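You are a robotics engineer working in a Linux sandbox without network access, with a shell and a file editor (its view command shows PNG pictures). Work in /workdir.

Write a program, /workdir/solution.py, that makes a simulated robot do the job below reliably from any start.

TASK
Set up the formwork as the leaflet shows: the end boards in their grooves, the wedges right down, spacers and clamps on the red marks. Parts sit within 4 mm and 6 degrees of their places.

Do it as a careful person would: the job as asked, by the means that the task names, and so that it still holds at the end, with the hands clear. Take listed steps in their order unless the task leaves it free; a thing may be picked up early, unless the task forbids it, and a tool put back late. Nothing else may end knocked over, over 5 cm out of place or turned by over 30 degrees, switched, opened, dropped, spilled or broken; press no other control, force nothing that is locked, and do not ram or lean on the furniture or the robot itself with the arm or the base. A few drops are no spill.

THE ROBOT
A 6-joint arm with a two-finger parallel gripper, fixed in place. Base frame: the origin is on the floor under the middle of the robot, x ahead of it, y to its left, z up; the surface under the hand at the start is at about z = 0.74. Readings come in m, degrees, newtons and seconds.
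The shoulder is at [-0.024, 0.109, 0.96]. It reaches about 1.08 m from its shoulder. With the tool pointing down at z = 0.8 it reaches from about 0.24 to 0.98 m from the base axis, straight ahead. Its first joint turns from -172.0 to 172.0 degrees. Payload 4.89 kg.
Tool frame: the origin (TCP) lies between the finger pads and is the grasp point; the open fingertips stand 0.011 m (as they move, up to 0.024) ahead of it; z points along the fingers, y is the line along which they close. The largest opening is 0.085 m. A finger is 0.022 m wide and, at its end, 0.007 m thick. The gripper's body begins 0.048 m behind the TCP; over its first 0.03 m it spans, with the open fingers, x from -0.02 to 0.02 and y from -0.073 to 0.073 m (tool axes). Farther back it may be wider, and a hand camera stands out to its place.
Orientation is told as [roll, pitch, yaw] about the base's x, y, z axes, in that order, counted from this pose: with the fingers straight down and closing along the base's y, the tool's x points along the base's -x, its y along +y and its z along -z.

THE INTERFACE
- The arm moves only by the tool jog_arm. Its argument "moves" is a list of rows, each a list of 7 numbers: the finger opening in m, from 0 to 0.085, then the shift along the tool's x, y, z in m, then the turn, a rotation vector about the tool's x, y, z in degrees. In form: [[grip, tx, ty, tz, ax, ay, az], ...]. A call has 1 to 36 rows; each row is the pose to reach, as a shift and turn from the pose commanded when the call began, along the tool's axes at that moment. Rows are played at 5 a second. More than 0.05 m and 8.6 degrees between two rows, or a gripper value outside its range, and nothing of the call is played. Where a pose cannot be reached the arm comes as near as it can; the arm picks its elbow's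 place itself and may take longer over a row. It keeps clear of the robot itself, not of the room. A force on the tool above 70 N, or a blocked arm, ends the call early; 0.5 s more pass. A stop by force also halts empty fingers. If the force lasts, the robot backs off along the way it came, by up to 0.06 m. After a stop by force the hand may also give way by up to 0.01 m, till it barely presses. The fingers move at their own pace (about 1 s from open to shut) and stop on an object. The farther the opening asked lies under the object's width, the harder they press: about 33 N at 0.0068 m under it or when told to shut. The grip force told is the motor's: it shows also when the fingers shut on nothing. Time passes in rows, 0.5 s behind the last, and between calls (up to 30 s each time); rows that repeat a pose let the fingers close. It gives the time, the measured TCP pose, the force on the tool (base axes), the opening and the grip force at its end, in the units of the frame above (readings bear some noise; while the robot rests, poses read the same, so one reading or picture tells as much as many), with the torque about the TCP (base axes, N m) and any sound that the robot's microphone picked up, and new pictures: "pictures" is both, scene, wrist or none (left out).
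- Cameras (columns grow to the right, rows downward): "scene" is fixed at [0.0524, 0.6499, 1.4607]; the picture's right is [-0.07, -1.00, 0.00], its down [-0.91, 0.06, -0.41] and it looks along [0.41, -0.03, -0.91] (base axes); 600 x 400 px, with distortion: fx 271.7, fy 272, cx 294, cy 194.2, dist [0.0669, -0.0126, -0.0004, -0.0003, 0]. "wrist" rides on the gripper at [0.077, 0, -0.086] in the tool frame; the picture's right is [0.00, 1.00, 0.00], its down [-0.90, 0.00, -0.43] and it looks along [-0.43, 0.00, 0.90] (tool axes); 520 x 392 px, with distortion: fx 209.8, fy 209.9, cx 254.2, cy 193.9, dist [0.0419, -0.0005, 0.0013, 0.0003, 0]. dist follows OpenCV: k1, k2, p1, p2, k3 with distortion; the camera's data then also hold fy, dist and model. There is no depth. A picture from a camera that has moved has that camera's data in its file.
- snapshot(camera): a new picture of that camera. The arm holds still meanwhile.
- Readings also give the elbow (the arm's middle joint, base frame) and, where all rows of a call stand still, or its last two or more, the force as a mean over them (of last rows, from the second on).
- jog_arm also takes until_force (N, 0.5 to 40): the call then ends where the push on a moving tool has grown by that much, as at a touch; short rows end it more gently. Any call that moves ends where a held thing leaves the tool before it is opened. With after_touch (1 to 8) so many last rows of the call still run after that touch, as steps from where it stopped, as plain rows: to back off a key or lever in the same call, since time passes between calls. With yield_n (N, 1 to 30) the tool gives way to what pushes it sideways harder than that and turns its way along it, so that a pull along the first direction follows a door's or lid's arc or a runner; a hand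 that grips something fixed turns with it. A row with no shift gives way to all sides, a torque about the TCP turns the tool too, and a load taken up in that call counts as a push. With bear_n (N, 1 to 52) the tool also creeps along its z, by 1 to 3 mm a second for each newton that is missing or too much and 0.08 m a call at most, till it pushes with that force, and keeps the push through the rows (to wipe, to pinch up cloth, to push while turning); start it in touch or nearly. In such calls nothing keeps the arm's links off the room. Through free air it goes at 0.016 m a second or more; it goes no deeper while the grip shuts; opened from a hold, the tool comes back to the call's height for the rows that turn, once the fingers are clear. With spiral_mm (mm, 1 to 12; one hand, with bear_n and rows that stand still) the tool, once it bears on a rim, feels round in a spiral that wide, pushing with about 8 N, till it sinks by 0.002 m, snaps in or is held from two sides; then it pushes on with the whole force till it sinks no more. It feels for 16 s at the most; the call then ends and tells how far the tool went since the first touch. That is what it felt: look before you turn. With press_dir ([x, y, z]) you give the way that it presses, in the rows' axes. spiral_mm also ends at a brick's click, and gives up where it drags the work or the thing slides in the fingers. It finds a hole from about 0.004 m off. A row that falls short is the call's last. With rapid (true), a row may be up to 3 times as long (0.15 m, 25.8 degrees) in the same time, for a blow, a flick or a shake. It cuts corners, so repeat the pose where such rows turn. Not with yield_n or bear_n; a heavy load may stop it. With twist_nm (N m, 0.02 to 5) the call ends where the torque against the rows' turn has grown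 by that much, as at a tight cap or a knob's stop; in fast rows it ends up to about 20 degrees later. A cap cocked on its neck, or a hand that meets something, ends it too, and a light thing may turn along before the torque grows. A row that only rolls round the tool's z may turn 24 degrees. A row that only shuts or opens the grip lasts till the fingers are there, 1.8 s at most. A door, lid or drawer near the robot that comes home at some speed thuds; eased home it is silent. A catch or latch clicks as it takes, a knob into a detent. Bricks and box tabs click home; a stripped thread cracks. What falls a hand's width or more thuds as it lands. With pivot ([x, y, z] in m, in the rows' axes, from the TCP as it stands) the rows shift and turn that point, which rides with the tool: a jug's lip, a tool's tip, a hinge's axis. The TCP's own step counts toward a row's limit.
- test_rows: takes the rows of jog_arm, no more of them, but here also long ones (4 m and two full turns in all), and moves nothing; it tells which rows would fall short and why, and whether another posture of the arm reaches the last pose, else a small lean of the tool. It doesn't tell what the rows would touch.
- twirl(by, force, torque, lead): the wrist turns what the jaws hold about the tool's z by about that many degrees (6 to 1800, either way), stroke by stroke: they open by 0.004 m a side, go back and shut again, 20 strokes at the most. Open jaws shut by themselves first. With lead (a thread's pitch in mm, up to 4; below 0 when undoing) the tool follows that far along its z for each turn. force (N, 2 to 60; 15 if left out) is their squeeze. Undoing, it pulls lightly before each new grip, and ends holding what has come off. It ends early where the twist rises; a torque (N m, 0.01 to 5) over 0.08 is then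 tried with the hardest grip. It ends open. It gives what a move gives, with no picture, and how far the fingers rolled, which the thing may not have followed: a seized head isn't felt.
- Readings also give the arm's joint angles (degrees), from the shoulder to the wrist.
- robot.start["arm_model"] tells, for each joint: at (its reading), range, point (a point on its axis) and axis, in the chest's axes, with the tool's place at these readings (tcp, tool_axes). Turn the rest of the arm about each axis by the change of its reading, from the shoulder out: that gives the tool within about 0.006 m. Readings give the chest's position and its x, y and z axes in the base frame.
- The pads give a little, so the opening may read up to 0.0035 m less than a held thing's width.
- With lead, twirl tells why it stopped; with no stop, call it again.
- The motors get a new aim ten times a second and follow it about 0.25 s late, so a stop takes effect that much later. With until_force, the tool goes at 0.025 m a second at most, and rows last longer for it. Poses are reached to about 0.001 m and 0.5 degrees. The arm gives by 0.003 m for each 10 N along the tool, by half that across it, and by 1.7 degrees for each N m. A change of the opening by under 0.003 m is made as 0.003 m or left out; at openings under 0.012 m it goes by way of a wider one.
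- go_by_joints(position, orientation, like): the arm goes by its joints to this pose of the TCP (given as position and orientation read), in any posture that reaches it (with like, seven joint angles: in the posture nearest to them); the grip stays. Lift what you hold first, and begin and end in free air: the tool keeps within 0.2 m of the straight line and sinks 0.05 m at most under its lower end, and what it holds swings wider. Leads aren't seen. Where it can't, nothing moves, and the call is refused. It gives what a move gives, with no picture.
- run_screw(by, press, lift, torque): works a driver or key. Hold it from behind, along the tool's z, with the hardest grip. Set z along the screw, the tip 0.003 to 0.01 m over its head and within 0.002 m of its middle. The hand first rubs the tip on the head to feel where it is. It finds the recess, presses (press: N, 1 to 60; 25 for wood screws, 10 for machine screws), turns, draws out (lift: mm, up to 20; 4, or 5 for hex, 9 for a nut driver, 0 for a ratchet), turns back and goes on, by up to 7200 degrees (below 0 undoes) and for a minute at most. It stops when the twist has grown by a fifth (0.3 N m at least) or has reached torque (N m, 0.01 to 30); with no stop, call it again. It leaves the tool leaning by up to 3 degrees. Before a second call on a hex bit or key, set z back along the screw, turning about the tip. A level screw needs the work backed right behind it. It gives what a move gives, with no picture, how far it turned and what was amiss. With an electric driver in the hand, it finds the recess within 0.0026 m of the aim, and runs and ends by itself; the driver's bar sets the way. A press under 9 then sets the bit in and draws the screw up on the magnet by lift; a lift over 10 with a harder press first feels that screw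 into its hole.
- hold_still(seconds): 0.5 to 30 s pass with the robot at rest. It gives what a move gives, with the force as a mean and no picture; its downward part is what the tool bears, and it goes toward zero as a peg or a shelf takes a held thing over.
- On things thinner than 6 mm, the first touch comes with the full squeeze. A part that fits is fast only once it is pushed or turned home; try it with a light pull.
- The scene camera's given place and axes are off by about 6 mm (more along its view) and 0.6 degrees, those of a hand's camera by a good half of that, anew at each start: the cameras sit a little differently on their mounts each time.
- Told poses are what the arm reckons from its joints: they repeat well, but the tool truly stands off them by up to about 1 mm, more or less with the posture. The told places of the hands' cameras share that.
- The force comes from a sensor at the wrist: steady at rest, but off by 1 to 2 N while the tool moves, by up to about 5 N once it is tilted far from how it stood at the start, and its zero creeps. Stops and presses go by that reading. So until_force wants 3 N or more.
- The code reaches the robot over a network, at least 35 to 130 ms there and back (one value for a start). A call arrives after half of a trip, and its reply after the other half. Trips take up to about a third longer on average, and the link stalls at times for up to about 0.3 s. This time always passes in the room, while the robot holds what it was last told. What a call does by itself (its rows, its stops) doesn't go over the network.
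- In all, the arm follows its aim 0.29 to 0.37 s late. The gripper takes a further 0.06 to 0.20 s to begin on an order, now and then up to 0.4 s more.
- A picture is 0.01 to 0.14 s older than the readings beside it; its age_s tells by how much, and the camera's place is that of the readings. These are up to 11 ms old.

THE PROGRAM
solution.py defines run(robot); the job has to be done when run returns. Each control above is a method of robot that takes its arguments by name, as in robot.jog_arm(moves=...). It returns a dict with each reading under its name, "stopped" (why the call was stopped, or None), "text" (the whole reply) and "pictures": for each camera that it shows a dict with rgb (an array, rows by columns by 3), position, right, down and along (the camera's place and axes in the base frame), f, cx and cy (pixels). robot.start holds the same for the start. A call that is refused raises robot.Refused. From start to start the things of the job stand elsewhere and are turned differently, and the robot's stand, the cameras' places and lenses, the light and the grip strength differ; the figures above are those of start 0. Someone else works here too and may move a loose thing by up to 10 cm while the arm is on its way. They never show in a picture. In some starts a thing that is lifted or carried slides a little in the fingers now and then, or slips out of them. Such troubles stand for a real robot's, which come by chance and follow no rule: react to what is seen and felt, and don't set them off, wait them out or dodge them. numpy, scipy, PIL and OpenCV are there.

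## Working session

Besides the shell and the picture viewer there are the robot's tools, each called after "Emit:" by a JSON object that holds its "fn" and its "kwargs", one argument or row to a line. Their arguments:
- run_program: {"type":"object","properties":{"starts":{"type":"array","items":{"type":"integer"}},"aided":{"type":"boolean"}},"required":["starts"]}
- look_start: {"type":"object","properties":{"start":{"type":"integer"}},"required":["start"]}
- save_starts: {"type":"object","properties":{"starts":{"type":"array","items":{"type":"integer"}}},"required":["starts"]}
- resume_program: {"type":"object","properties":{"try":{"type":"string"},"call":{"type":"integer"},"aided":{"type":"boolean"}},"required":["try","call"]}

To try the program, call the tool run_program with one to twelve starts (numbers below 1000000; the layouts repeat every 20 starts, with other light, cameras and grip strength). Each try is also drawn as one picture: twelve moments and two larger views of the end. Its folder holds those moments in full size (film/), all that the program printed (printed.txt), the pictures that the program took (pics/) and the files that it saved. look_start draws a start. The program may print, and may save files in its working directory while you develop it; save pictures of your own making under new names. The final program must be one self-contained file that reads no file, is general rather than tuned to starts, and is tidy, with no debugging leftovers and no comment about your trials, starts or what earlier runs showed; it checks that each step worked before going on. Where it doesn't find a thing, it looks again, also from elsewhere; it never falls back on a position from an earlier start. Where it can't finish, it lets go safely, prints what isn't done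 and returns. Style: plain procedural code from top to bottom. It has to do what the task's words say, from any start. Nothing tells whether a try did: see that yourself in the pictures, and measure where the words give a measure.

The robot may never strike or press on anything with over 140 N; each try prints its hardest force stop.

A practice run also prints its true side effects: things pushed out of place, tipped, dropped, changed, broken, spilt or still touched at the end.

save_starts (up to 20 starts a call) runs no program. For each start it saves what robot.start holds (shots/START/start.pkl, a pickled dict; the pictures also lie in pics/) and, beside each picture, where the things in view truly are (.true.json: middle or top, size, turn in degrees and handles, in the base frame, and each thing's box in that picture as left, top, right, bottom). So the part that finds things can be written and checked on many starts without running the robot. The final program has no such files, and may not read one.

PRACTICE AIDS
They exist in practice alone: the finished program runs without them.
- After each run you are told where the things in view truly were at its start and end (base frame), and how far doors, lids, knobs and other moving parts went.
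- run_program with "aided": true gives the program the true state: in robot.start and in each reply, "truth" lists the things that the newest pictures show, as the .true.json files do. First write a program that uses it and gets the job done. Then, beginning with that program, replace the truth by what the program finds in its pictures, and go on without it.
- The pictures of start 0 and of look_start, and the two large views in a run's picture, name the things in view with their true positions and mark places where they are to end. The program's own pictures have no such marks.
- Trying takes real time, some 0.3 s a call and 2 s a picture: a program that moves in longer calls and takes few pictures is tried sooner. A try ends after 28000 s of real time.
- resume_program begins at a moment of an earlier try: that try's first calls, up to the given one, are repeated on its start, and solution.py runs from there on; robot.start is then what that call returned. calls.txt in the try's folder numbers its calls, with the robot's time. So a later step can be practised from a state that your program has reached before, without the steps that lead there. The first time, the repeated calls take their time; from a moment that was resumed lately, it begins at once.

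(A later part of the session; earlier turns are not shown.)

```bash
cd /workdir && ls && wc -l src/*.py && cat mk.sh && cat src/a_shapes.py src/b_vision.py
```

```text
cols.pkl
ed.py
explore_base.py
h.py
held.pkl
m2.py
m3.py
m_parts.py
m_plate.py
meas.py
mk.sh
ov.py
ovm.py
pics
plate.pkl
plates.pkl
runs
shots
show.py
solution.py
src
src_v1
start0
sv.py
t0.py
t1.py
t10.py
t11.py
t12.py
t13.py
t14.py
t15.py
t16.py
t17.py
t18.py
t19.py
t2.py
t20.py
t21.py
t22.py
t3.py
t4.py
t5.py
t6.py
t7.py
t8.py
t9.py
tr.sh
v
x_dev.py
x_survey.py
x_track.py
  266 src/a_shapes.py
  225 src/b_vision.py
  225 src/c_find.py
  150 src/c_more.py
  185 src/d_move.py
  124 src/e_plan.py
  148 src/f_form.py
  447 src/g_task.py
 1770 total
cat src/[a-z]_*.py > solution.py; [ "$1" = final ] || cat x_dev.py >> solution.py; python -c "import solution" && wc -l solution.py
"""Sets up the practice formwork in the order of the leaflet.

Parts are found by matching their edges in the hand camera's pictures. Lengths are in mm,
angles in degrees and poses are 4 x 4 frames in the robot's base frame. The plate's frame has
its origin on the table between the pins, x along the side boards and y toward the back rail.
"""
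from functools import cache
from itertools import permutations
from math import acos, asin, atan2, cos, degrees, hypot, sin

import cv2
import numpy as np
from scipy.spatial import ConvexHull
from scipy.spatial.transform import Rotation

inv = np.linalg.inv
norm = np.linalg.norm


class Trouble(Exception):
    """A step did not work out."""


# ---------------------------------------------------------------- frames

def frame(shift=(0, 0, 0), turn=(0, 0, 0)):
    pose = np.eye(4)
    pose[:3, :3] = Rotation.from_rotvec(turn, degrees=True).as_matrix()
    pose[:3, 3] = shift
    return pose


def spin(x=0, y=0, z=0):
    return frame(turn=(x, y, z))


def shifted(pose, by):
    pose = pose.copy()
    pose[:3, 3] += by
    return pose


def raised(pose, by):
    return shifted(pose, (0, 0, by))


def carry(pose, points):
    return np.asarray(points) @ pose[:3, :3].T + pose[:3, 3]


def turn_of(pose):
    return Rotation.from_matrix(pose[:3, :3]).as_rotvec(degrees=True)


def is_near(pose, other, shift, turn):
    return norm(pose[:3, 3] - other[:3, 3]) < shift and norm(turn_of(inv(pose) @ other)) < turn


def heading(vector):
    return np.degrees(np.arctan2(vector[1], vector[0]))


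def wrap(angle):
    return (angle + 180) % 360 - 180


# ---------------------------------------------------------------- shapes

def extrude(profile, axis, start, end):
    profile = np.array(profile, float)
    return np.vstack([np.insert(profile, axis, start, 1), np.insert(profile, axis, end, 1)])


def box(x0, x1, y0, y1, z0, z1):
    return extrude([(x0, y0), (x1, y0), (x1, y1), (x0, y1)], 2, z0, z1)


def circle(radius, centre=(0, 0), corners=24):
    angle = np.arange(corners) * 2 * np.pi / corners
    return np.c_[np.cos(angle), np.sin(angle)] * radius + centre


def at_height(outline, z):
    return np.insert(np.array(outline, float), 2, z, 1)


def planes_of(corners):
    return np.unique(ConvexHull(corners).equations.round(6), axis=0)


def distance(points, solids):
    """How far each point lies outside the nearest of some convex solids (below 0: inside)."""
    return np.min([(points @ planes[:, :3].T + planes[:, 3]).max(-1) for planes in solids], axis=0)


def spread(start, end, step):
    count = max(1, int(norm(end - start) / step))
    return start + (end - start) * ((np.arange(count) + 0.5) / count)[:, None]


def make_shape(pieces, marks=(), step=4.0):
    """Samples the edges and the skin of a body made of convex pieces and painted outlines."""
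    solids = [planes_of(piece) for piece in pieces]
    edges, skin = [], []
    for piece in pieces:
        hull = ConvexHull(piece)
        for face, corners in enumerate(hull.simplices):
            normal = hull.equations[face, :3]
            a, b, c = piece[corners]
            for middle in spread(a, (b + c) / 2, 2 * step):
                share = norm(middle - a) / norm((b + c) / 2 - a)
                skin += [[*point, *normal] for point in spread(a + (b - a) * share, a + (c - a) * share, 2 * step)]
            for skipped, other in enumerate(hull.neighbors[face]):
                beyond = hull.equations[other, :3]
                if other < face or normal @ beyond > 0.999:
                    continue
                start, end = piece[np.delete(corners, skipped)]
                along = (end - start) / norm(end - start)
                points = spread(start, end, step)
                around = circle(0.4, corners=20) @ [[0.99, 0.14], [-0.14, 0.99]] @ [normal, np.cross(along, normal)]
                buried = (distance(points[:, None] + around, solids) < 0).mean(1)
                if normal @ beyond > 0.9:
                    edges += [[*point, *along, *normal, *beyond] for point in points[buried < 0.55]]
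                else:
                    edges += [[*point, *along, *[0] * 6] for point in points[(abs(buried - 0.5) > 0.08) & (buried < 0.9)]]
    for outline in marks:
        for start, end in zip(outline, np.roll(outline, -1, 0)):
            edges += [[*point, *(end - start) / norm(end - start), *[0] * 6] for point in spread(start, end, step)]
    edges, skin = np.array(edges), np.array(skin)
    skin = skin[distance(skin[:, :3] + 0.3 * skin[:, 3:], solids) > 0]
    corners = np.vstack(pieces)
    middle = (corners.min(0) + corners.max(0)) / 2
    return dict(step=step, solids=solids, pieces=pieces, corners=corners, middle=middle, half=corners.max(0) - middle,
                radius=norm(corners - middle, axis=1).max(), core=skin[::3, :3] - 4 * skin[::3, 3:],
                probes=np.vstack([corners, edges[::3, :3], skin[::6, :3]]),
                edge=edges[:, :3], along=edges[:, 3:6], flanks=edges[:, 6:].reshape(-1, 2, 3),
                skin=skin[:, :3], facing=skin[:, 3:])


BOTH = (-1, 1)
FLOOR = 21.0
RIM = FLOOR + 70
MARKS = [at_height([(s * 72, -52), (s * 98, -52), (s * 98, 52), (s * 72, 52)], FLOOR + 0.3) for s in BOTH]
BLOCK = [(-83.6, FLOOR), (-88.0, 59), (-90.4, 61.2), (-108, 61.2), (-122.2, FLOOR)]
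SHEET = np.array([(-210, -96, 2), (210, -96, 2), (210, 57, 265), (-210, 57, 265.0)])
UNDER_SHEET = planes_of(np.vstack([SHEET, SHEET * (1, 1, 0) - (0, 0, 20)]))
SHAPES = dict(
    plate=make_shape(
        [box(-184, 184, -124.4, 103.6, 0, FLOOR), box(-175, 175, 73.3, 97.8, FLOOR, 39.9)]
        + [box(s * 150.9, s * 175, -95, 73.3, FLOOR, 34.3) for s in BOTH]
        + [extrude(BLOCK, 0, s * 13, s * 63) for s in BOTH]
        + [np.vstack([at_height(circle(9.1, (s * 35, 0)), FLOOR), at_height(circle(7.1, (s * 35, 0)), 35)]) for s in BOTH],
        MARKS, 5),
    wall=make_shape([box(-700, 700, 450, 470, 0, 700)], step=100),
    leaflet=make_shape([np.vstack([SHEET, SHEET + (0, 4, -2)]), box(-210, 210, -92, 96, 0, 2)], step=10),
    stand=make_shape([box(-60, 60, -25, 25, 0, 6)] + [box(-60, 60, s * 7.4, s * 25, 6, 36) for s in BOTH]),
    rack=make_shape([box(-71, 71, -37, 37, 0, 4)] + [box(s * 59, s * 71, a, b, 4, 20) for s in BOTH
                                                     for a, b in ((-37, -26.7), (-13.3, 13.3), (26.7, 37))]),
    side=make_shape(
        [box(-149.8, 149.8, -10.4, 4.4, 0, 69.8), box(-116.8, 116.8, 4.4, 10.4, 0, 69.8)]
        + [box(s * 133.2, s * 149.8, 4.4, 10.4, 0, 69.8) for s in BOTH],
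        [np.array([(s * x, -10.4, 0), (s * x, 10.4, 0), (s * x, 10.4, 69.8), (s * x, -10.4, 69.8)])
         for s in BOTH for x in (72.6, 97.4)]),
    end=make_shape([box(-57.4, 57.4, -7.4, 7.4, 0, 69.5)], step=3),
    wedge=make_shape([extrude([(-5, 0), (5, 0), (10, 85), (-10, 85)], 0, -17.5, 17.5)], step=2.5),
    spacer=make_shape(
        [box(-51, 51, -11, 11, 0, 17), extrude([(-19.6, 17), (19.6, 17), (19.6, 24), (17.5, 27), (-17.5, 27), (-19.6, 24)], 1, -11, 11)]
        + [extrude([(s * 30.4, 17), (s * 51, 17), (s * 51, 27), (s * 32.5, 27), (s * 30.4, 24)], 1, -11, 11) for s in BOTH], step=2.5),
    bar=make_shape([extrude(circle(5.2, corners=16), 0, -107.5, 107.5)], step=3),
    pipe=make_shape([extrude(circle(12.5), 2, 0, 70)], [at_height(circle(9.5), z) for z in (0, 70)], 2.5),
    clamp=make_shape(
        [box(-80.9, 80.9, -9.9, 9.9, 30, 41.9)]
        + [extrude([(s * 80.9, 30), (s * 80.9, 0), (s * 76.2, 0), (s * 73.7, 6.5), (s * 73.7, 30)], 1, -9.9, 9.9) for s in BOTH],
        [at_height([(-79.7, -8.7), (79.7, -8.7), (79.7, 8.7), (-79.7, 8.7)], 42)], 3))

# A pipe is hollow: a pin may stand inside it.
SHAPES["pipe"].update({key: SHAPES["pipe"][key][norm(SHAPES["pipe"][key][:, :2], axis=1) > 11] for key in ("core", "probes")})

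# What the program knows as it goes: the robot, its last reply, the aim of the arm and of the
# fingers, the hand camera's correction, the pictures, the things and the one in the hand.
state = {}


# ---------------------------------------------------------------- the hand and the arm

CAMERA = np.array([77.0, 0, -86])


def fingertip(opening):
    """How far the fingertips stand ahead of the tool's origin."""
    return np.sqrt(57.5 ** 2 - (opening / 2 - 5.7) ** 2) - 33


def finger_links(opening):
    """One finger's links as (start, end, radius, half width), in the tool's y and z."""
    tip = np.array([opening / 2, fingertip(opening)])
    crank = np.radians(33) - np.arcsin((opening / 2 - 5.7) / 57.5)
    driver = np.array([30.6 + 31.7 * np.cos(crank), -83.5 + 31.7 * np.sin(crank)])
    joint, knuckle = tip + (7.5, -44.5), tip + (25.5, -51)
    inner = joint + (np.array([13.2, -77.5]) - joint) * 0.25
    return [(tip + (3.5, -3.5), tip + (3.5, -34), 3.5, 11), (tip + (8.5, -13), tip + (9.5, -40), 4.5, 7.5),
            (joint, knuckle, 6, 7.5), (knuckle, driver, 6, 13.5), (joint, inner, 6, 15),
            (inner, np.array([13.2, -77.5]), 6, 19.5)]


def hand_pieces(opening):
    """Convex pieces that cover what the hand camera sees of the gripper, in the tool's frame."""
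    pieces = [box(-30, 30, -30, 30, -110, -58)]
    for start, end, radius, half in finger_links(opening):
        profile = np.vstack([circle(radius * 1.1, start, 8), circle(radius * 1.1, end, 8)])
        pieces += [extrude(profile * (s, 1), 0, -half, half) for s in BOTH]
    tip = fingertip(opening)
    return pieces + [box(-11, 11, s * opening / 2, s * (opening / 2 + 7), tip - 37.5, tip) for s in BOTH]


@cache
def hand_balls(opening):
    """Balls (x, y, z, radius) that fill the fingers, the gripper's body and the camera."""
    balls = [(0, 0, -90, 38), (0, -35, -88, 22), (0, 35, -88, 22), (0, 0, -125, 42), (0, 0, -165, 44), (0, 0, -205, 48),
             (84, 0, -100, 28), (58, 0, -118, 20)]
    for start, end, radius, half in finger_links(opening):
        for y, z in np.linspace(start, end, int(norm(end - start) / (1.5 * radius)) + 2):
            balls += [(x, s * y, z, radius) for s in BOTH for x in np.linspace(radius - half, half - radius, int(half / radius) + 1)]
    balls += [(x, s * (opening / 2 + y), fingertip(opening), 0) for s in BOTH for x in (-11, 0, 11) for y in (0, 7)]
    return np.array(balls)


def learn_arm(start):
    """Takes the arm's lengths from its model: a base joint, a planar arm and an offset wrist."""
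    model = start["arm_model"]
    point = (np.array(model["point"]) + start["chest position"]) * 1000
    axis = np.array(model["axis"])
    tool = (np.array(model["tcp"]) + start["chest position"]) * 1000
    state["arm"] = dict(
        base=point[0], upper=norm(np.cross(point[3] - point[1], axis[1])), fore=norm(np.cross(point[4] - point[3], axis[1])),
        offset=(point[5] - point[0]) @ axis[1], wrist=norm(np.cross(point[6] - point[4], axis[1]) @ axis[6]),
        hand=(tool - point[5]) @ axis[6])


def posture(tool):
    """The arm's swing, wrist roll, elbow bend and link balls at a tool pose; None if out of reach."""
    arm = state["arm"]
    wrist = tool[:3, 3] - arm["hand"] * tool[:3, 2]
    x, y, z = wrist - arm["base"]
    if hypot(x, y) < 330:
        return None
    swing = atan2(y, x) - asin(arm["offset"] / hypot(x, y))
    plane = np.array([[cos(swing), sin(swing), 0], [-sin(swing), cos(swing), 0], [0, 0, 1]])
    axes = plane @ tool[:3, :3]
    if hypot(axes[0, 2], axes[2, 2]) < 0.4:
        return None
    link = np.array([-axes[2, 2], 0, axes[0, 2]]) / hypot(axes[0, 2], axes[2, 2])
    ahead, up = plane[0, :2] @ (x, y) - arm["wrist"] * link[0], z - arm["wrist"] * link[2]
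    span, upper, fore = hypot(ahead, up), arm["upper"], arm["fore"]
    bend = degrees(acos(max(-1, min(1, (span ** 2 - upper ** 2 - fore ** 2) / (2 * upper * fore)))))
    roll = degrees(atan2(link @ axes[:, 1], -link @ axes[:, 0]))
    if not 20 < bend < 150 or abs(roll) > 165:
        return None
    rise = atan2(up, ahead) + acos((span ** 2 + upper ** 2 - fore ** 2) / (2 * span * upper))
    elbow, end = np.array([upper * cos(rise), 0, upper * sin(rise)]), np.array([ahead, 0, up])
    if degrees(atan2(link[2], link[0]) - atan2(up - elbow[2], ahead - elbow[0])) > 105:
        return None
    centres = [wrist, wrist - arm["wrist"] * link @ plane, *arm["base"] + (elbow + np.outer((0.5, 0.75, 1), end - elbow)) @ plane]
    return dict(swing=degrees(swing), roll=roll, bend=bend, balls=np.column_stack([centres, (62, 62, 58, 58, 58)]))


# ---------------------------------------------------------------- pictures

def make_view(picture, tool=None, opening=None):
    """Prepares a picture; those of the hand camera come with the tool's pose and the opening."""
    told = np.eye(4)
    told[:3, :3] = Rotation.from_matrix(np.c_[picture["right"], picture["down"], picture["along"]]).as_matrix()
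    told[:3, 3] = np.array(picture["position"]) * 1000
    image = cv2.GaussianBlur(picture["rgb"].astype(np.float32), (0, 0), 0.7)
    view = dict(told=told, tool=tool, image=image, focal=np.array([picture["f"], picture.get("fy", picture["f"])]),
                centre=np.array([picture["cx"], picture["cy"]]), dist=picture.get("dist", np.zeros(5)))
    level = image.mean(2) + 25
    dx, dy = (cv2.Sobel(image, -1, *order) / 8 / level[..., None] for order in ((1, 0), (0, 1)))
    xx, yy, xy = (dx * dx).sum(2), (dy * dy).sum(2), (dx * dy).sum(2)
    view["grain"] = float(np.sqrt(np.percentile(xx + yy, 30)))
    view["grid"] = np.dstack([xx - yy, 2 * xy]) / (xx + yy + (2 * view["grain"] + 0.025) ** 2)[..., None]
    view["free"] = np.zeros(level.shape, np.uint8)
    view["free"][4:-4, 4:-4] = 1
    if tool is not None:
        for piece in hand_pieces(opening):
            blank(view, carry(tool, piece), 5)
    chroma = -np.diff(np.log(image + 6), axis=2)
    grey = (abs(chroma) < 0.2).all(2) & (view["free"] > 0)
    view["chroma"] = chroma - (np.median(chroma[grey], axis=0) if grey.any() else 0)
    return view


def camera_of(view):
    return view["told"] if view["tool"] is None else view["told"] @ state["mount"]


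def project(view, points):
    """The pixels of points; those behind or far beside the camera fall outside the picture."""
    local = carry(inv(camera_of(view)), points)
    x, y = np.moveaxis(local[..., :2] / np.maximum(local[..., 2:], 1), -1, 0).clip(-30, 30)
    square = np.minimum(x * x + y * y, 3.5)
    k1, k2, p1, p2, k3 = view["dist"]
    radial = 1 + square * (k1 + square * (k2 + square * k3))
    bent = np.stack([x * radial + 2 * p1 * x * y + p2 * (square + 2 * x * x),
                     y * radial + p1 * (square + 2 * y * y) + 2 * p2 * x * y], -1)
    return np.where(local[..., 2:] > 1, bent * view["focal"] + view["centre"], -1e4)


def blank(view, corners, margin):
    """Leaves what a convex piece covers out of a picture."""
    pixels = project(view, corners)
    pixels = pixels[pixels[:, 0] > -9e3]
    if len(pixels):
        outline = cv2.convexHull(pixels.round().astype(np.int32))
        cv2.fillConvexPoly(view["free"], outline, 0)
        cv2.polylines(view["free"], [outline], True, 0, 2 * margin)


def lookup(image, pixels, method=cv2.INTER_LINEAR):
    pixels = np.asarray(pixels, np.float32)
    if pixels.ndim == 2:
        return lookup(image, pixels[None], method)[0]
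    return cv2.remap(image, pixels, None, method)


def hidden(eye, points, solids):
    """Which points a solid hides from the eye."""
    covered = np.zeros(len(points), bool)
    for planes in solids:
        near = planes[:, :3] @ eye + planes[:, 3] + 0.3
        far = points @ planes[:, :3].T + planes[:, 3] + 0.3
        share = near / np.where(near == far, 1e-9, near - far)
        enter = np.where((near > 0) & (far <= 0), share, 0).max(1)
        leave = np.where((near <= 0) & (far > 0), share, 1).min(1)
        covered |= (enter < leave) & ~((near > 0) & (far > 0)).any(1)
    return covered


def in_sight(view, kind, pose, points, others):
    """The indices of those points of a thing, given in its own frame, that a picture shows."""
    shape, eye = SHAPES[kind], camera_of(view)[:3, 3]
    world = carry(pose, points)
    seen = np.flatnonzero(lookup(view["free"], project(view, world), cv2.INTER_NEAREST))
    if len(seen):
        seen = seen[~hidden(carry(inv(pose), eye), points[seen], shape["solids"])]
    ray = carry(pose, shape["middle"]) - eye
    for other in others:
        body = SHAPES[other["kind"]]
        aside = carry(other["pose"], body["middle"]) - eye
        share = np.clip(aside @ ray / (ray @ ray), 0, 1)
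        if len(seen) and norm(aside - share * ray) < body["radius"] + shape["radius"]:
            back = inv(other["pose"])
            seen = seen[~hidden(carry(back, eye), carry(back, world[seen]), body["solids"])]
    return seen


def edges_in(view, kind, pose, others):
    """A thing's visible edge points, with their pixels and the edges' normals in the picture."""
    shape = SHAPES[kind]
    toward = carry(inv(pose), camera_of(view)[:3, 3]) - shape["edge"]
    outline = np.flatnonzero(np.einsum("nij,nj->ni", shape["flanks"], toward).prod(1) <= 0)
    seen = outline[in_sight(view, kind, pose, shape["edge"][outline], others)]
    points = carry(pose, shape["edge"][seen])
    pixels = project(view, points)
    along = project(view, points + shape["along"][seen] @ pose[:3, :3].T) - pixels
    length = norm(along, axis=1)
    clear = length * norm(toward[seen], axis=1) > 0.25 * view["focal"][0]
    return points[clear], pixels[clear], along[clear][:, ::-1] * (-1, 1) / length[clear, None]


def measure(view, kind, pose, others, reach):
    """Rows of (point, pixels per mm across the edge, pixels to the picture's edge, weight)."""
    points, pixels, normal = edges_in(view, kind, pose, others)
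    if not len(points):
        return np.zeros((0, 8))
    steps = np.arange(-reach - 1, reach + 1.01, 0.5)
    line = pixels[:, None] + steps[:, None] * normal[:, None]
    profile = np.mean([lookup(view["image"], line + s * normal[:, None, ::-1] * (-1, 1), cv2.INTER_CUBIC) for s in (-1, 0, 1)], axis=0)
    slope = norm(profile[:, 2:] - profile[:, :-2], axis=2)
    before, here, after, steps = slope[:, :-2], slope[:, 1:-1], slope[:, 2:], steps[2:-2]
    strength = here / (profile[:, 2:-2].mean(2) + 25)
    peak = (here > before) & (here >= after) & (strength > view["grain"] + 0.012)
    merit = peak * np.sqrt(strength.clip(0, 0.3)) * np.exp(-1.5 * (steps / reach) ** 2)
    best = np.arange(len(points)), merit.argmax(1)
    offset = steps[best[1]] + 0.25 * (before[best] - after[best]) / np.minimum(before[best] - 2 * here[best] + after[best], -1e-6)
    gain = np.stack([((project(view, points + unit) - pixels) * normal).sum(1) for unit in np.eye(3)], 1)
    weight = np.minimum(strength[best] / (4 * view["grain"] + 0.08), 1)
    return np.c_[points, gain, offset, weight][peak[best]]


def levers(rows, pivot):
    """How the edges move in the picture as a thing shifts along and turns about a frame's axes."""
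    gain, axes = rows[:, 3:6], pivot[:3, :3]
    return np.c_[gain @ axes, np.radians(np.cross(rows[:, :3] - pivot[:3, 3], gain) @ axes)]


def settle(slopes, rows, so_far, doubt, reach):
    """One robust least squares step; the changes so far are held back by how much they are in doubt."""
    prior = 1 / np.square(doubt)
    step = np.zeros(len(prior))
    for scale in (0.6, 0.4, 0.3, 0.2):
        weight = rows[:, 7] / (1 + ((rows[:, 6] - slopes @ step) / (scale * reach)) ** 2)
        step = np.linalg.solve((slopes.T * weight) @ slopes + np.diag(prior), slopes.T @ (weight * rows[:, 6]) - prior * so_far)
    return step


ON_TABLE = (20, 20, 0.15, 0.02, 0.02, 10)
ANY_WAY = (5, 5, 5, 5, 5, 5)


def fit(kind, pose, views, others=(), doubt=ON_TABLE, pivot=None, reaches=(5, 3, 2, 1.5)):
    """Moves a pose, about a pivot frame, till the thing's edges lie on those in the pictures."""
    if pivot is None:
        pivot = frame(carry(pose, SHAPES[kind]["middle"]))
    start, change = inv(pivot) @ pose, np.zeros(6)
    for reach in reaches:
        rows = np.vstack([measure(view, kind, pose, others, reach) for view in views])
        change += settle(levers(rows, shifted(pivot, pivot[:3, :3] @ change[:3])), rows, change, doubt, reach)
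        pose = pivot @ frame(change[:3], change[3:]) @ start
    return pose


def fit_held(kind, pose, view, pads, doubt, reaches):
    """Like fit(), between the pads. Edges that run along the pads say nothing sure of a slide between them."""
    start, change = inv(pads) @ pose, np.zeros(6)
    for reach in reaches:
        rows = measure(view, kind, pose, (), reach)
        slopes = levers(rows, shifted(pads, pads[:3, :3] @ change[:3]))
        slopes[abs(slopes[:, 1]) > 0.6 * norm(slopes[:, :3], axis=1), ::2] *= 0.1
        change += settle(slopes, rows, change, doubt, reach)
        pose = pads @ frame(change[:3], change[3:]) @ start
    return pose


def held_evidence(kind, pose, view):
    """Like evidence(), between the pads, where the few edges that run across them say the most."""
    values, across = support(view, kind, pose) - 0.35, abs(edges_in(view, kind, pose, ())[2][:, 0]) < 0.6
    return values[across].sum() * SHAPES[kind]["step"] / 3 + 8 * values[~across].sum() / (len(values) - across.sum() + 5)


def rows_from_afar(view, pose):
    """Rows like those of measure() for a plate that may lie many pixels off in a picture."""
    fits = [fit("plate", shifted(pose, (x, y, 0)), [view], (), (10, 10, 10, 0.2, 0.2, 1), reaches=(4, 3, 2))
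            for x in (-7, 0, 7) for y in (-7, 0, 7)]
    seen = max(fits, key=lambda each: support(view, "plate", each).sum())
    rows = measure(view, "plate", seen, (), 2)
    rows[:, 6] += (rows[:, 3:6] * (rows[:, :3] - carry(pose @ inv(seen), rows[:, :3]))).sum(1)
    return rows


def calibrate(plate, views):
    """Finds the hand camera's true place on its mount together with the plate's pose."""
    change, start = np.zeros(12), plate["pose"]
    doubt = (20, 20, 3, 0.05, 0.05, 5, 4, 4, 4, 0.5, 0.5, 0.5)
    for reach in (20, 10, 3, 2, 1.5, 1.5):
        rows = [rows_from_afar(view, plate["pose"]) if reach > 5 else measure(view, "plate", plate["pose"], (), reach) for view in views]
        slopes = np.vstack([np.c_[levers(part, plate["pose"]), -levers(part, camera_of(view))] for part, view in zip(rows, views)])
        change += settle(slopes, np.vstack(rows), change, doubt, reach)
        plate["pose"] = start @ frame(change[:3], change[3:6])
        state["mount"] = frame(change[6:9], change[9:])


def reading_bias(views):
    """The constant level shift between the tool's readings and the frame in which the camera's places are told."""
    slopes = np.vstack([np.c_[view["tool"][:3, :3], np.eye(3, 2)] for view in views])
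    seen = np.concatenate([view["told"][:3, 3] - view["tool"][:3, 3] for view in views])
    return np.r_[np.linalg.lstsq(slopes, seen, rcond=None)[0][3:], 0]


def drift(view, things, others):
    """The small move that lays things of known pose on their edges in one picture."""
    pivot = frame((*view["tool"][:2, 3], state["table"] + RIM))
    change, move = np.zeros(6), np.eye(4)
    for reach in (3, 2, 1.5):
        moved = [dict(kind=thing["kind"], pose=move @ thing["pose"]) for thing in things]
        rows = np.vstack([measure(view, thing["kind"], thing["pose"], [*others, *(each for each in moved if each is not thing)], reach)
                          for thing in moved])
        change += settle(levers(rows, pivot), rows, change, (0.5, 0.5, 0.15, 0.02, 0.02, 0.15), reach)
        move = pivot @ frame(change[:3], change[3:]) @ inv(pivot)
    return move


def support(view, kind, pose, others=()):
    """For each visible edge point, how clearly the picture has such an edge there (-1 to 1)."""
    _, pixels, normal = edges_in(view, kind, pose, others)
    if not len(pixels):
        return np.zeros(0)
    x, y = normal.T
    return (lookup(view["grid"], pixels) * np.c_[x * x - y * y, 2 * x * y]).sum(1)
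```

```bash
cd /workdir && cat src/c_find.py src/c_more.py
```

```text
# ---------------------------------------------------------------- finding things

# Ranges of log(red / green) and log(green / blue), counted from the table's grey.
COLOURS = dict(plate=(0.45, 1.6, -0.35, 0.45), leaflet=(-0.12, 0.16, -0.1, 0.3), stand=(0.03, 0.28, 0.13, 0.56),
               rack=(0.03, 0.28, 0.13, 0.56), side=(-0.1, 0.42, 0.33, 2), end=(0.08, 0.56, -0.08, 0.28), wedge=(0.24, 0.52, 0.2, 0.7),
               spacer=(-0.07, 0.08, -0.09, 0.12), bar=(0.1, 0.4, 0.04, 0.45), pipe=(0.48, 1.1, 0.33, 1.5), clamp=(-0.07, 0.08, -0.1, 0.1))
PIXEL = 2.0
FIXED = ("plate", "wall", "leaflet")


def resting(kind, turn):
    """A part's pose when it rests on the floor, turned in a given way, with its middle over the origin."""
    shape = SHAPES[kind]
    pose = turn @ frame(-shape["middle"])
    return raised(pose, -carry(pose, shape["corners"])[:, 2].min())


# The ways in which a thing may rest: first the usual one, then those of a thing that has fallen.
UPRIGHT = np.eye(4)
ON_END = spin(y=90)
FALLEN = dict(side=[spin(x=90), spin(x=-90)], end=[spin(x=90), ON_END], wedge=[spin(x=86.6), ON_END],
              spacer=[spin(x=90), spin(x=180)], bar=[UPRIGHT], pipe=[ON_END], clamp=[spin(x=90), spin(x=180)])
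USUAL = {kind: raised(UPRIGHT, dict(bar=16.5, wedge=3).get(kind, 0)) for kind in SHAPES}


def tinted(chroma, kind):
    low, high = np.reshape(COLOURS[kind], (2, 2)).T
    return ((chroma > low) & (chroma < high)).all(-1)


def outline_from_above(kind, rest):
    """The height of a resting thing's upper outline, and that outline's points and directions."""
    shape = SHAPES[kind]
    points, along = carry(rest, shape["edge"]), shape["along"] @ rest[:3, :3].T
    if kind == "plate":
        keep = abs(points[:, 2] - MARKS[0][0, 2]) < 0.1
    elif kind == "leaflet":
        keep = (points[:, 2] < 3) & (points[:, 1] < -95)
    else:
        keep = ((shape["flanks"] @ (rest[2, :3] + 0.01)).prod(1) <= 0) & (abs(along[:, 2]) < 0.5)
        keep &= ~hidden(carry(inv(rest), (0, 0, 1e5)), shape["edge"] + 0.5 * rest[2, :3], shape["solids"])
        keep &= ~hidden(carry(inv(rest), (0, 0, 1e5)), shape["edge"], shape["solids"])
        keep &= points[:, 2] > np.percentile(points[keep, 2], 75) - 11
    return np.median(points[keep, 2]), points[keep, :2], np.arctan2(along[keep, 1], along[keep, 0])


def edge_map(views, kind, floor, z):
    """The edges beside a kind's colour, laid on a level plane and averaged over the pictures."""
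    points = np.dstack([floor, np.full(floor.shape[:2], z)])
    total, count = np.zeros((*floor.shape[:2], 2), np.float32), np.full(floor.shape[:2], 0.7, np.float32)
    for view in views:
        pixels = project(view, points).astype(np.float32)
        ray = points - camera_of(view)[:3, 3]
        seen = lookup(view["free"], pixels, cv2.INTER_NEAREST) * np.clip(-3 * ray[..., 2] / norm(ray, axis=2) - 1.4, 0, 1)
        if not seen.any():
            continue
        image = lookup(view["image"], pixels)
        dx, dy = (cv2.Sobel(image, -1, *order) / 8 / (image.mean(2, keepdims=True) + 25) for order in ((1, 0), (0, 1)))
        xx, yy, xy = (dx * dx).sum(2), (dy * dy).sum(2), (dx * dy).sum(2)
        beside = cv2.dilate(tinted(lookup(view["chroma"], pixels), kind).astype(np.uint8), np.ones((3, 3)))
        total += np.dstack([xx - yy, 2 * xy]) * (seen * beside / (xx + yy + (2 * view["grain"] + 0.03) ** 2))[..., None]
        count += seen
    return total / count[..., None]


def guesses(kind, rest, views, area, most):
    """The likeliest poses of a thing that rests in a given way within an area (frame, x0, x1, y0, y1)."""
    ground, x0, x1, y0, y1 = area
    height, points, direction = outline_from_above(kind, rest)
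    half = int(norm(points, axis=1).max() / PIXEL) + 2
    grid = np.dstack(np.meshgrid(np.arange(x0 / PIXEL - half, x1 / PIXEL + half), np.arange(y0 / PIXEL - half, y1 / PIXEL + half))) * PIXEL
    edges = edge_map(views, kind, grid @ ground[:2, :2].T + ground[:2, 3], ground[2, 3] + height)
    best, best_yaw = np.full(grid.shape[:2], -1, np.float32), np.zeros(grid.shape[:2])
    yaws = np.arange(-30, 30, 1.0) if kind == "leaflet" else np.linspace(0, 180, int(1.6 * half), endpoint=False)
    for yaw in yaws:
        cells = (points @ spin(z=yaw)[:2, :2].T / PIXEL + half).round().astype(int)
        angle = 2 * (direction + np.radians(yaw + 90))
        match = 0
        for layer, values in enumerate((np.cos(angle), np.sin(angle))):
            kernel = np.zeros((2 * half + 1,) * 2, np.float32)
            np.add.at(kernel, (cells[:, 1], cells[:, 0]), values / len(points))
            match = match + cv2.filter2D(edges[..., layer], -1, kernel, borderType=cv2.BORDER_CONSTANT)
        best_yaw[match > best] = yaw
        best = np.maximum(best, match)
    peaks = (best == cv2.dilate(best, np.ones((7, 7)))) & (best > 0.08)
    peaks[:half], peaks[-half:], peaks[:, :half], peaks[:, -half:] = False, False, False, False
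    order = np.argsort(-best[peaks])[:most]
    return [ground @ frame((*place, 0), (0, 0, yaw)) @ rest for place, yaw in zip(grid[peaks][order], best_yaw[peaks][order])]


def rate(kind, pose, views, others=()):
    """How well the pictures bear a pose out: by edges, by colour, and how many full views that rests on."""
    shape = SHAPES[kind]
    edges, colours = [], []
    for view in views:
        edges.append(support(view, kind, pose, others))
        toward = carry(inv(pose), camera_of(view)[:3, 3]) - shape["skin"]
        front = (toward * shape["facing"]).sum(1) > 0.3 * norm(toward, axis=1)
        skin = shape["skin"][front][::max(1, front.sum() // 120)]
        skin = skin[in_sight(view, kind, pose, skin, others)]
        if len(skin):
            colours.append(tinted(lookup(view["chroma"], project(view, carry(pose, skin))), kind))
    edges = np.concatenate(edges)
    if len(edges) < 15 or not colours:
        return 0.0, 0.0, 0.0
    crisp = (shape["flanks"] == 0).all((1, 2))
    return edges.mean(), np.concatenate(colours).mean(), len(edges) / (0.6 * crisp.sum() + 0.1 * (~crisp).sum())




def facing(views, kind, pose, most=6):
    """The nearest pictures that have a thing in their frame."""
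    shape = SHAPES[kind]
    points = carry(pose, shape["probes"][::len(shape["probes"]) // 20])
    worth = [lookup(view["free"], project(view, points), cv2.INTER_NEAREST).mean()
             / norm(camera_of(view)[:3, 3] - points.mean(0)) for view in views]
    return [views[index] for index in np.argsort(worth)[::-1][:most] if worth[index] > 0]


def merit(kind, pose, views, others):
    """One figure for how surely a thing has a pose."""
    edges, colour, amount = rate(kind, pose, views, others)
    return edges * min(1, colour / 0.55) * amount / (amount + 0.12)


def evidence(kind, pose, views, others=()):
    """The count of edge points that the pictures show, less those that they should show and don't."""
    return sum((support(view, kind, pose, others) - 0.35).sum() for view in views)


def half_turned(kind, pose):
    middle = frame(carry(pose, SHAPES[kind]["middle"]))
    return middle @ spin(z=180) @ inv(middle) @ pose


def check_grooves(thing, views, margin):
    """Turns a side board's pose round if the pictures show its grooves on the other face."""
    if thing["kind"] == "side":
        others, turned = obstacles(thing), thing["pose"] @ spin(z=180)
        if evidence("side", turned, views, others) > evidence("side", thing["pose"], views, others) + margin:
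            thing["pose"] = fit("side", turned, views, others, reaches=(2, 1.5))


def overlaps(kind, pose, things, depth=2.8):
    points = np.vstack([SHAPES[kind]["probes"], SHAPES[kind]["core"]])
    return gap(np.insert(carry(pose, points), 3, 0, 1), things, 0) < -depth


def on_bench(kind, pose):
    """Whether a pose lies on the bench and off the leaflet, whose print has edges of every sort."""
    middle = carry(pose, SHAPES[kind]["middle"])
    x, y, _ = carry(inv(state["plate"]["pose"]), middle)
    leaflets = [thing for thing in obstacles() if thing["kind"] == "leaflet"]
    return abs(x) < 605 and -410 < y < 440 and not any(distance(carry(inv(each["pose"]), middle), [UNDER_SHEET]) < 10 for each in leaflets)


def candidates(kind, rest, views, area, most):
    """Fitted poses, each with the pictures that show it, for a thing that rests in a given way."""
    known = obstacles()
    doubt = np.add(ON_TABLE, (0, 0, 3 * (kind == "wedge"), 0, 0, 0))
    reaches = (12, 8, 5, 3, 2, 1.5) if kind == "leaflet" else (3, 2, 1.5)
    for guess in guesses(kind, rest, views, area, most):
        near = facing(views, kind, guess)
        if not near or not on_bench(kind, guess) or rate(kind, guess, near, known)[1] < 0.15:
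            continue
        starts = [guess] if np.allclose(rest[:3, :3], np.eye(3)) else [guess, half_turned(kind, guess)]
        pose = max((fit(kind, start, near, known, doubt, reaches=reaches) for start in starts), key=lambda each: merit(kind, each, near, known))
        if kind == "leaflet" or not overlaps(kind, pose, known):
            yield pose, near


def lacking(kind=None):
    return [thing for thing in state["things"] if thing["pose"] is None and kind in (None, thing["kind"])]


def search(views, area):
    """Gives poses to the things that lack one, the best borne out first; faint and fallen ones are only noted for a closer look."""
    found, wanted, doubtful = [], lacking(), []
    for sure, fallen in ((0.54, False), (0.4, True)):
        for kind in filter(lacking, SHAPES):
            for rest in [resting(kind, turn) for turn in FALLEN.get(kind, ())] if fallen else [USUAL[kind]]:
                found += [[None, kind, pose, near] for pose, near in candidates(kind, rest, views, area, 6)]
        while found:
            for entry in found:
                if entry[0] is None:
                    entry[0] = merit(*entry[1:], obstacles())
            worth, kind, pose, near = max(found, key=lambda entry: entry[0])
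            if worth < sure:
                break
            thing = lacking(kind)[0]
            thing["pose"] = pose
            doubtful += [thing] * (fallen and kind != "leaflet")
            found = [entry for entry in found if lacking(entry[1]) and not overlaps(entry[1], entry[2], [thing])]
            for entry in found:
                if norm(entry[2][:3, 3] - pose[:3, 3]) < SHAPES[kind]["radius"] + 100:
                    entry[0] = None
    for thing in wanted:
        if thing["pose"] is not None:
            check_grooves(thing, facing(views, thing["kind"], thing["pose"]), 0)
    for thing in doubtful:
        thing.update(last=middle_of(thing), pose=None)
    return doubtful


def middle_of(thing):
    return carry(thing["pose"], SHAPES[thing["kind"]]["middle"])


def lose(thing):
    thing.update(last=middle_of(thing), pose=None, place=None, searches=0)


def review(views, within=350):
    """Refits the loose things that some pictures show well; those that are gone lose their pose."""
    for thing in obstacles():
        kind, pose, others = thing["kind"], thing["pose"], obstacles(thing)
        near = [view for view in facing(views, kind, pose) if norm(camera_of(view)[:3, 3] - pose[:3, 3]) < within]
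        if kind in FIXED or thing["place"] or not near or rate(kind, pose, near, others)[2] < 0.3:
            continue
        height = 2 if kind == "wedge" and len(near) > 2 else 0.15
        thing["pose"] = fit(kind, pose, near, others, (2, 2, height, 0.02, 0.02, 2), reaches=(4, 3, 2, 1.5))
        check_grooves(thing, near, 8)
        if merit(kind, thing["pose"], near, others) < 0.3:
            lose(thing)


# ---------------------------------------------------------------- finding a part that lies any way

SPHERE = Rotation.random(150, 0).apply((0, 0, 1))


def fresh_edges(view, kind):
    """A picture's edge map, kept only beside a kind's colour and off the edges of known things."""
    keep = cv2.dilate(tinted(view["chroma"], kind).astype(np.uint8), np.ones((5, 5))) & view["free"]
    for thing in obstacles():
        _, pixels, normal = edges_in(view, thing["kind"], thing["pose"], obstacles(thing))
        along = normal[:, ::-1] * (-2.5, 2.5)
        cv2.polylines(keep, list(np.stack([pixels - along, pixels + along], 1).round().astype(np.int32)), False, 0, 2)
    return view["grid"] * keep[..., None]


def agreement(view, edges, points, along):
    """How well an edge map bears out lines that run through some points in space."""
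    pixels = project(view, points)
    x, y = np.moveaxis(project(view, points + along) - pixels, -1, 0)
    found = lookup(edges, pixels)
    return (found[..., 0] * (y * y - x * x) - found[..., 1] * 2 * x * y) / (x * x + y * y + 0.02)


def strokes(view, edges):
    """The straight stretches of an edge map, each as the rays to its two ends."""
    found = [cv2.createLineSegmentDetector(cv2.LSD_REFINE_STD, 0.9, 0.6, 1.2).detect(layer.astype(np.uint8))[0]
             for layer in (view["image"][..., 0], view["image"][..., 2])]
    ends = np.concatenate([np.zeros((1, 1, 4))] + [each for each in found if each is not None]).reshape(-1, 2, 2)
    strength = norm(lookup(edges, np.linspace(ends[:, 0], ends[:, 1], 9, axis=1)), axis=2).mean(1)
    worth = strength * norm(ends[:, 1] - ends[:, 0], axis=1)
    lens = np.vstack([np.c_[np.diag(view["focal"]), view["centre"]], (0, 0, 1)])
    flat = cv2.undistortPoints(ends[np.argsort(-worth)[:80]].reshape(-1, 1, 2), lens, np.array(view["dist"], float))
    return np.insert(flat.reshape(-1, 2, 2), 2, 1, 2) @ camera_of(view)[:3, :3].T


def lines_in_space(views, maps, spot, most):
    """The ends of straight edges near a spot that several pictures agree on, the best first."""
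    seen = [(camera_of(view)[:3, 3], strokes(view, edges)) for view, edges in zip(views, maps)]
    lines = []
    for (eye, rays), (other_eye, other_rays) in permutations(seen, 2):
        normal = np.cross(other_rays[:, 0], other_rays[:, 1])
        depth = normal @ (other_eye - eye) / (rays @ normal.T + 1e-12)
        ends = (eye + rays[:, :, None] * depth[..., None]).transpose(0, 2, 1, 3)
        toward = ends.mean(2) - other_eye
        between = (np.cross(other_rays[:, 0], toward) * np.cross(toward, other_rays[:, 1])).sum(2) > 0
        lines.append(ends[between & (depth > 0).all(1) & (ends[..., 2] > state["table"] + 3).all(2) & (norm(ends - spot, axis=3) < 330).all(2)])
    lines = np.concatenate(lines)
    lines = lines[norm(lines[:, 1] - lines[:, 0], axis=1) > 12]
    for leaflet in [thing for thing in obstacles() if thing["kind"] == "leaflet"]:
        lines = lines[distance(carry(inv(leaflet["pose"]), lines.mean(1)), [UNDER_SHEET]) > 10][:30000]
    if not len(lines):
        return []
    length = norm(lines[:, 1] - lines[:, 0], axis=1)
    points, along = np.linspace(lines[:, 0], lines[:, 1], 9, axis=1), (lines[:, 1] - lines[:, 0]) / length[:, None]
    worth = np.mean([agreement(view, edges, points, along[:, None]).mean(1).clip(0, 0.7) for view, edges in zip(views, maps)], axis=0)
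    worth *= length.clip(0, 100) ** 0.3
    best = []
    while len(best) < most and worth.max() > 0:
        index = worth.argmax()
        best.append(lines[index])
        worth[(norm(np.cross(lines - lines[index, 0], along[index]), axis=2) < 6).all(1)] = 0
        worth[index] = 0
    return best


@cache
def outlines_of(kind):
    """For each direction of view, the indices of some edge points and some skin points that it shows."""
    shape, edges, skins = SHAPES[kind], [], []
    for direction in SPHERE:
        shown = ((shape["flanks"] @ direction).prod(1) <= 0) & ~hidden(direction * 1e4, shape["edge"], shape["solids"])
        front = (shape["facing"] @ direction > 0.05) & ~hidden(direction * 1e4, shape["skin"], shape["solids"])
        for table, indices, count in ((edges, np.flatnonzero(shown), 40), (skins, np.flatnonzero(front), 12)):
            table.append(indices[np.linspace(0, len(indices) - 1, count).astype(int)])
    return np.array(edges), np.array(skins)


def rough_merit(kind, poses, views, maps):
    """A quick figure for each of many poses, from edge maps and colour."""
    shape, turns, places = SHAPES[kind], poses[:, :3, :3].transpose(0, 2, 1), poses[:, None, :3, 3]
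    edges, colour = 0, 0
    for view, edge_map in zip(views, maps):
        toward = (turns @ (camera_of(view)[:3, 3] - poses[:, :3, 3])[..., None])[..., 0] - shape["middle"]
        outline, skin = (table[(toward @ SPHERE.T).argmax(1)] for table in outlines_of(kind))
        edges += agreement(view, edge_map, shape["edge"][outline] @ turns + places, shape["along"][outline] @ turns).mean(1)
        colour += lookup(tinted(view["chroma"], kind).astype(np.float32), project(view, shape["skin"][skin] @ turns + places)).mean(1)
    sunk = (shape["corners"] @ turns + places)[..., 2].min(1) < state["table"] - 4
    return edges * (0.3 + colour / len(views)) * ~sunk


def many_frames(shifts, turns):
    poses = np.tile(np.eye(4), (len(shifts), 1, 1))
    poses[:, :3, :3], poses[:, :3, 3] = turns.as_matrix(), shifts
    return poses


def poses_along(kind, line, count, dice):
    """Random poses in which an edge of a part lies on a line."""
    shape, length = SHAPES[kind], norm(line[1] - line[0])
    reach = shape["along"] * 0.4 * min(length, 2 * shape["half"].max())
    roomy = np.flatnonzero((distance(shape["edge"] + reach, shape["solids"]) < 1) & (distance(shape["edge"] - reach, shape["solids"]) < 1))
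    if not len(roomy):
        return np.zeros((0, 4, 4))
    chosen, direction = dice.choice(roomy, count), (line[1] - line[0]) / length
    halfway = shape["along"][chosen] * dice.choice(BOTH, (count, 1)) + direction
    turns = (Rotation.from_rotvec(direction * dice.uniform(0, 2 * np.pi, (count, 1)))
             * Rotation.from_rotvec(np.pi * halfway / norm(halfway, axis=1, keepdims=True)))
    return many_frames(line.mean(0) - turns.apply(shape["edge"][chosen]), turns)


def distinct(kind, poses, worth, most):
    """The best of some poses that differ from each other and clear the known things."""
    shape, best = SHAPES[kind], []
    centres = poses[:, :3, :3] @ shape["middle"] + poses[:, :3, 3]
    spans = np.einsum("nij,j,nkj->nik", poses[:, :3, :3], shape["half"], poses[:, :3, :3])
    worth = worth.copy()
    for _ in range(8 * most):
        index = worth.argmax()
        if len(best) == most or worth[index] <= 0:
            break
        if not overlaps(kind, poses[index], obstacles(), 6):
            best.append(poses[index])
        worth[norm(centres - centres[index], axis=1) + norm(spans - spans[index], axis=(1, 2)) < 7] = 0
    return best


def any_way(kind, views, spot):
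    """Fitted poses for a part that may lie any way near a spot, found from its straight edges."""
    dice, known = np.random.default_rng(0), obstacles()
    maps = [fresh_edges(view, kind) for view in views]
    blurred = [cv2.GaussianBlur(edges, (0, 0), 1.6) for edges in maps]
    batches = [poses_along(kind, line, 4000, dice) for line in lines_in_space(views, maps, spot, 12)]
    middle, angle = frame(SHAPES[kind]["middle"]), (1 / SHAPES[kind]["half"][[[1, 2], [0, 2], [0, 1]]].max(1)).clip(0, 0.05)
    for most, step in ((40, 2.5), (20, 1.5), (8, 0)):
        batches = [batch for batch in batches if len(batch)]
        if not batches:
            return []
        best = distinct(kind, np.concatenate(batches), np.concatenate([rough_merit(kind, batch, views, blurred) for batch in batches]), most)
        batches = [pose @ middle @ many_frames(dice.normal(0, step, (250, 3)), Rotation.from_rotvec(dice.normal(0, step, (250, 3)) * angle))
                   @ inv(middle) for pose in best]
    fits = [fit(kind, pose, views, known, ANY_WAY, reaches=(4, 3, 2, 1.5)) for pose in best]
    if fits:
        top = max(fits, key=lambda pose: merit(kind, pose, views, known))
        fits += [fit(kind, top @ middle @ turn @ inv(middle), views, known, ANY_WAY, reaches=(4, 3, 2, 1.5))
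                 for turn in (spin(x=180), spin(y=180), spin(z=180), spin(x=90), spin(x=-90))]
    return [pose for pose in fits if on_bench(kind, pose) and not overlaps(kind, pose, known)]
```

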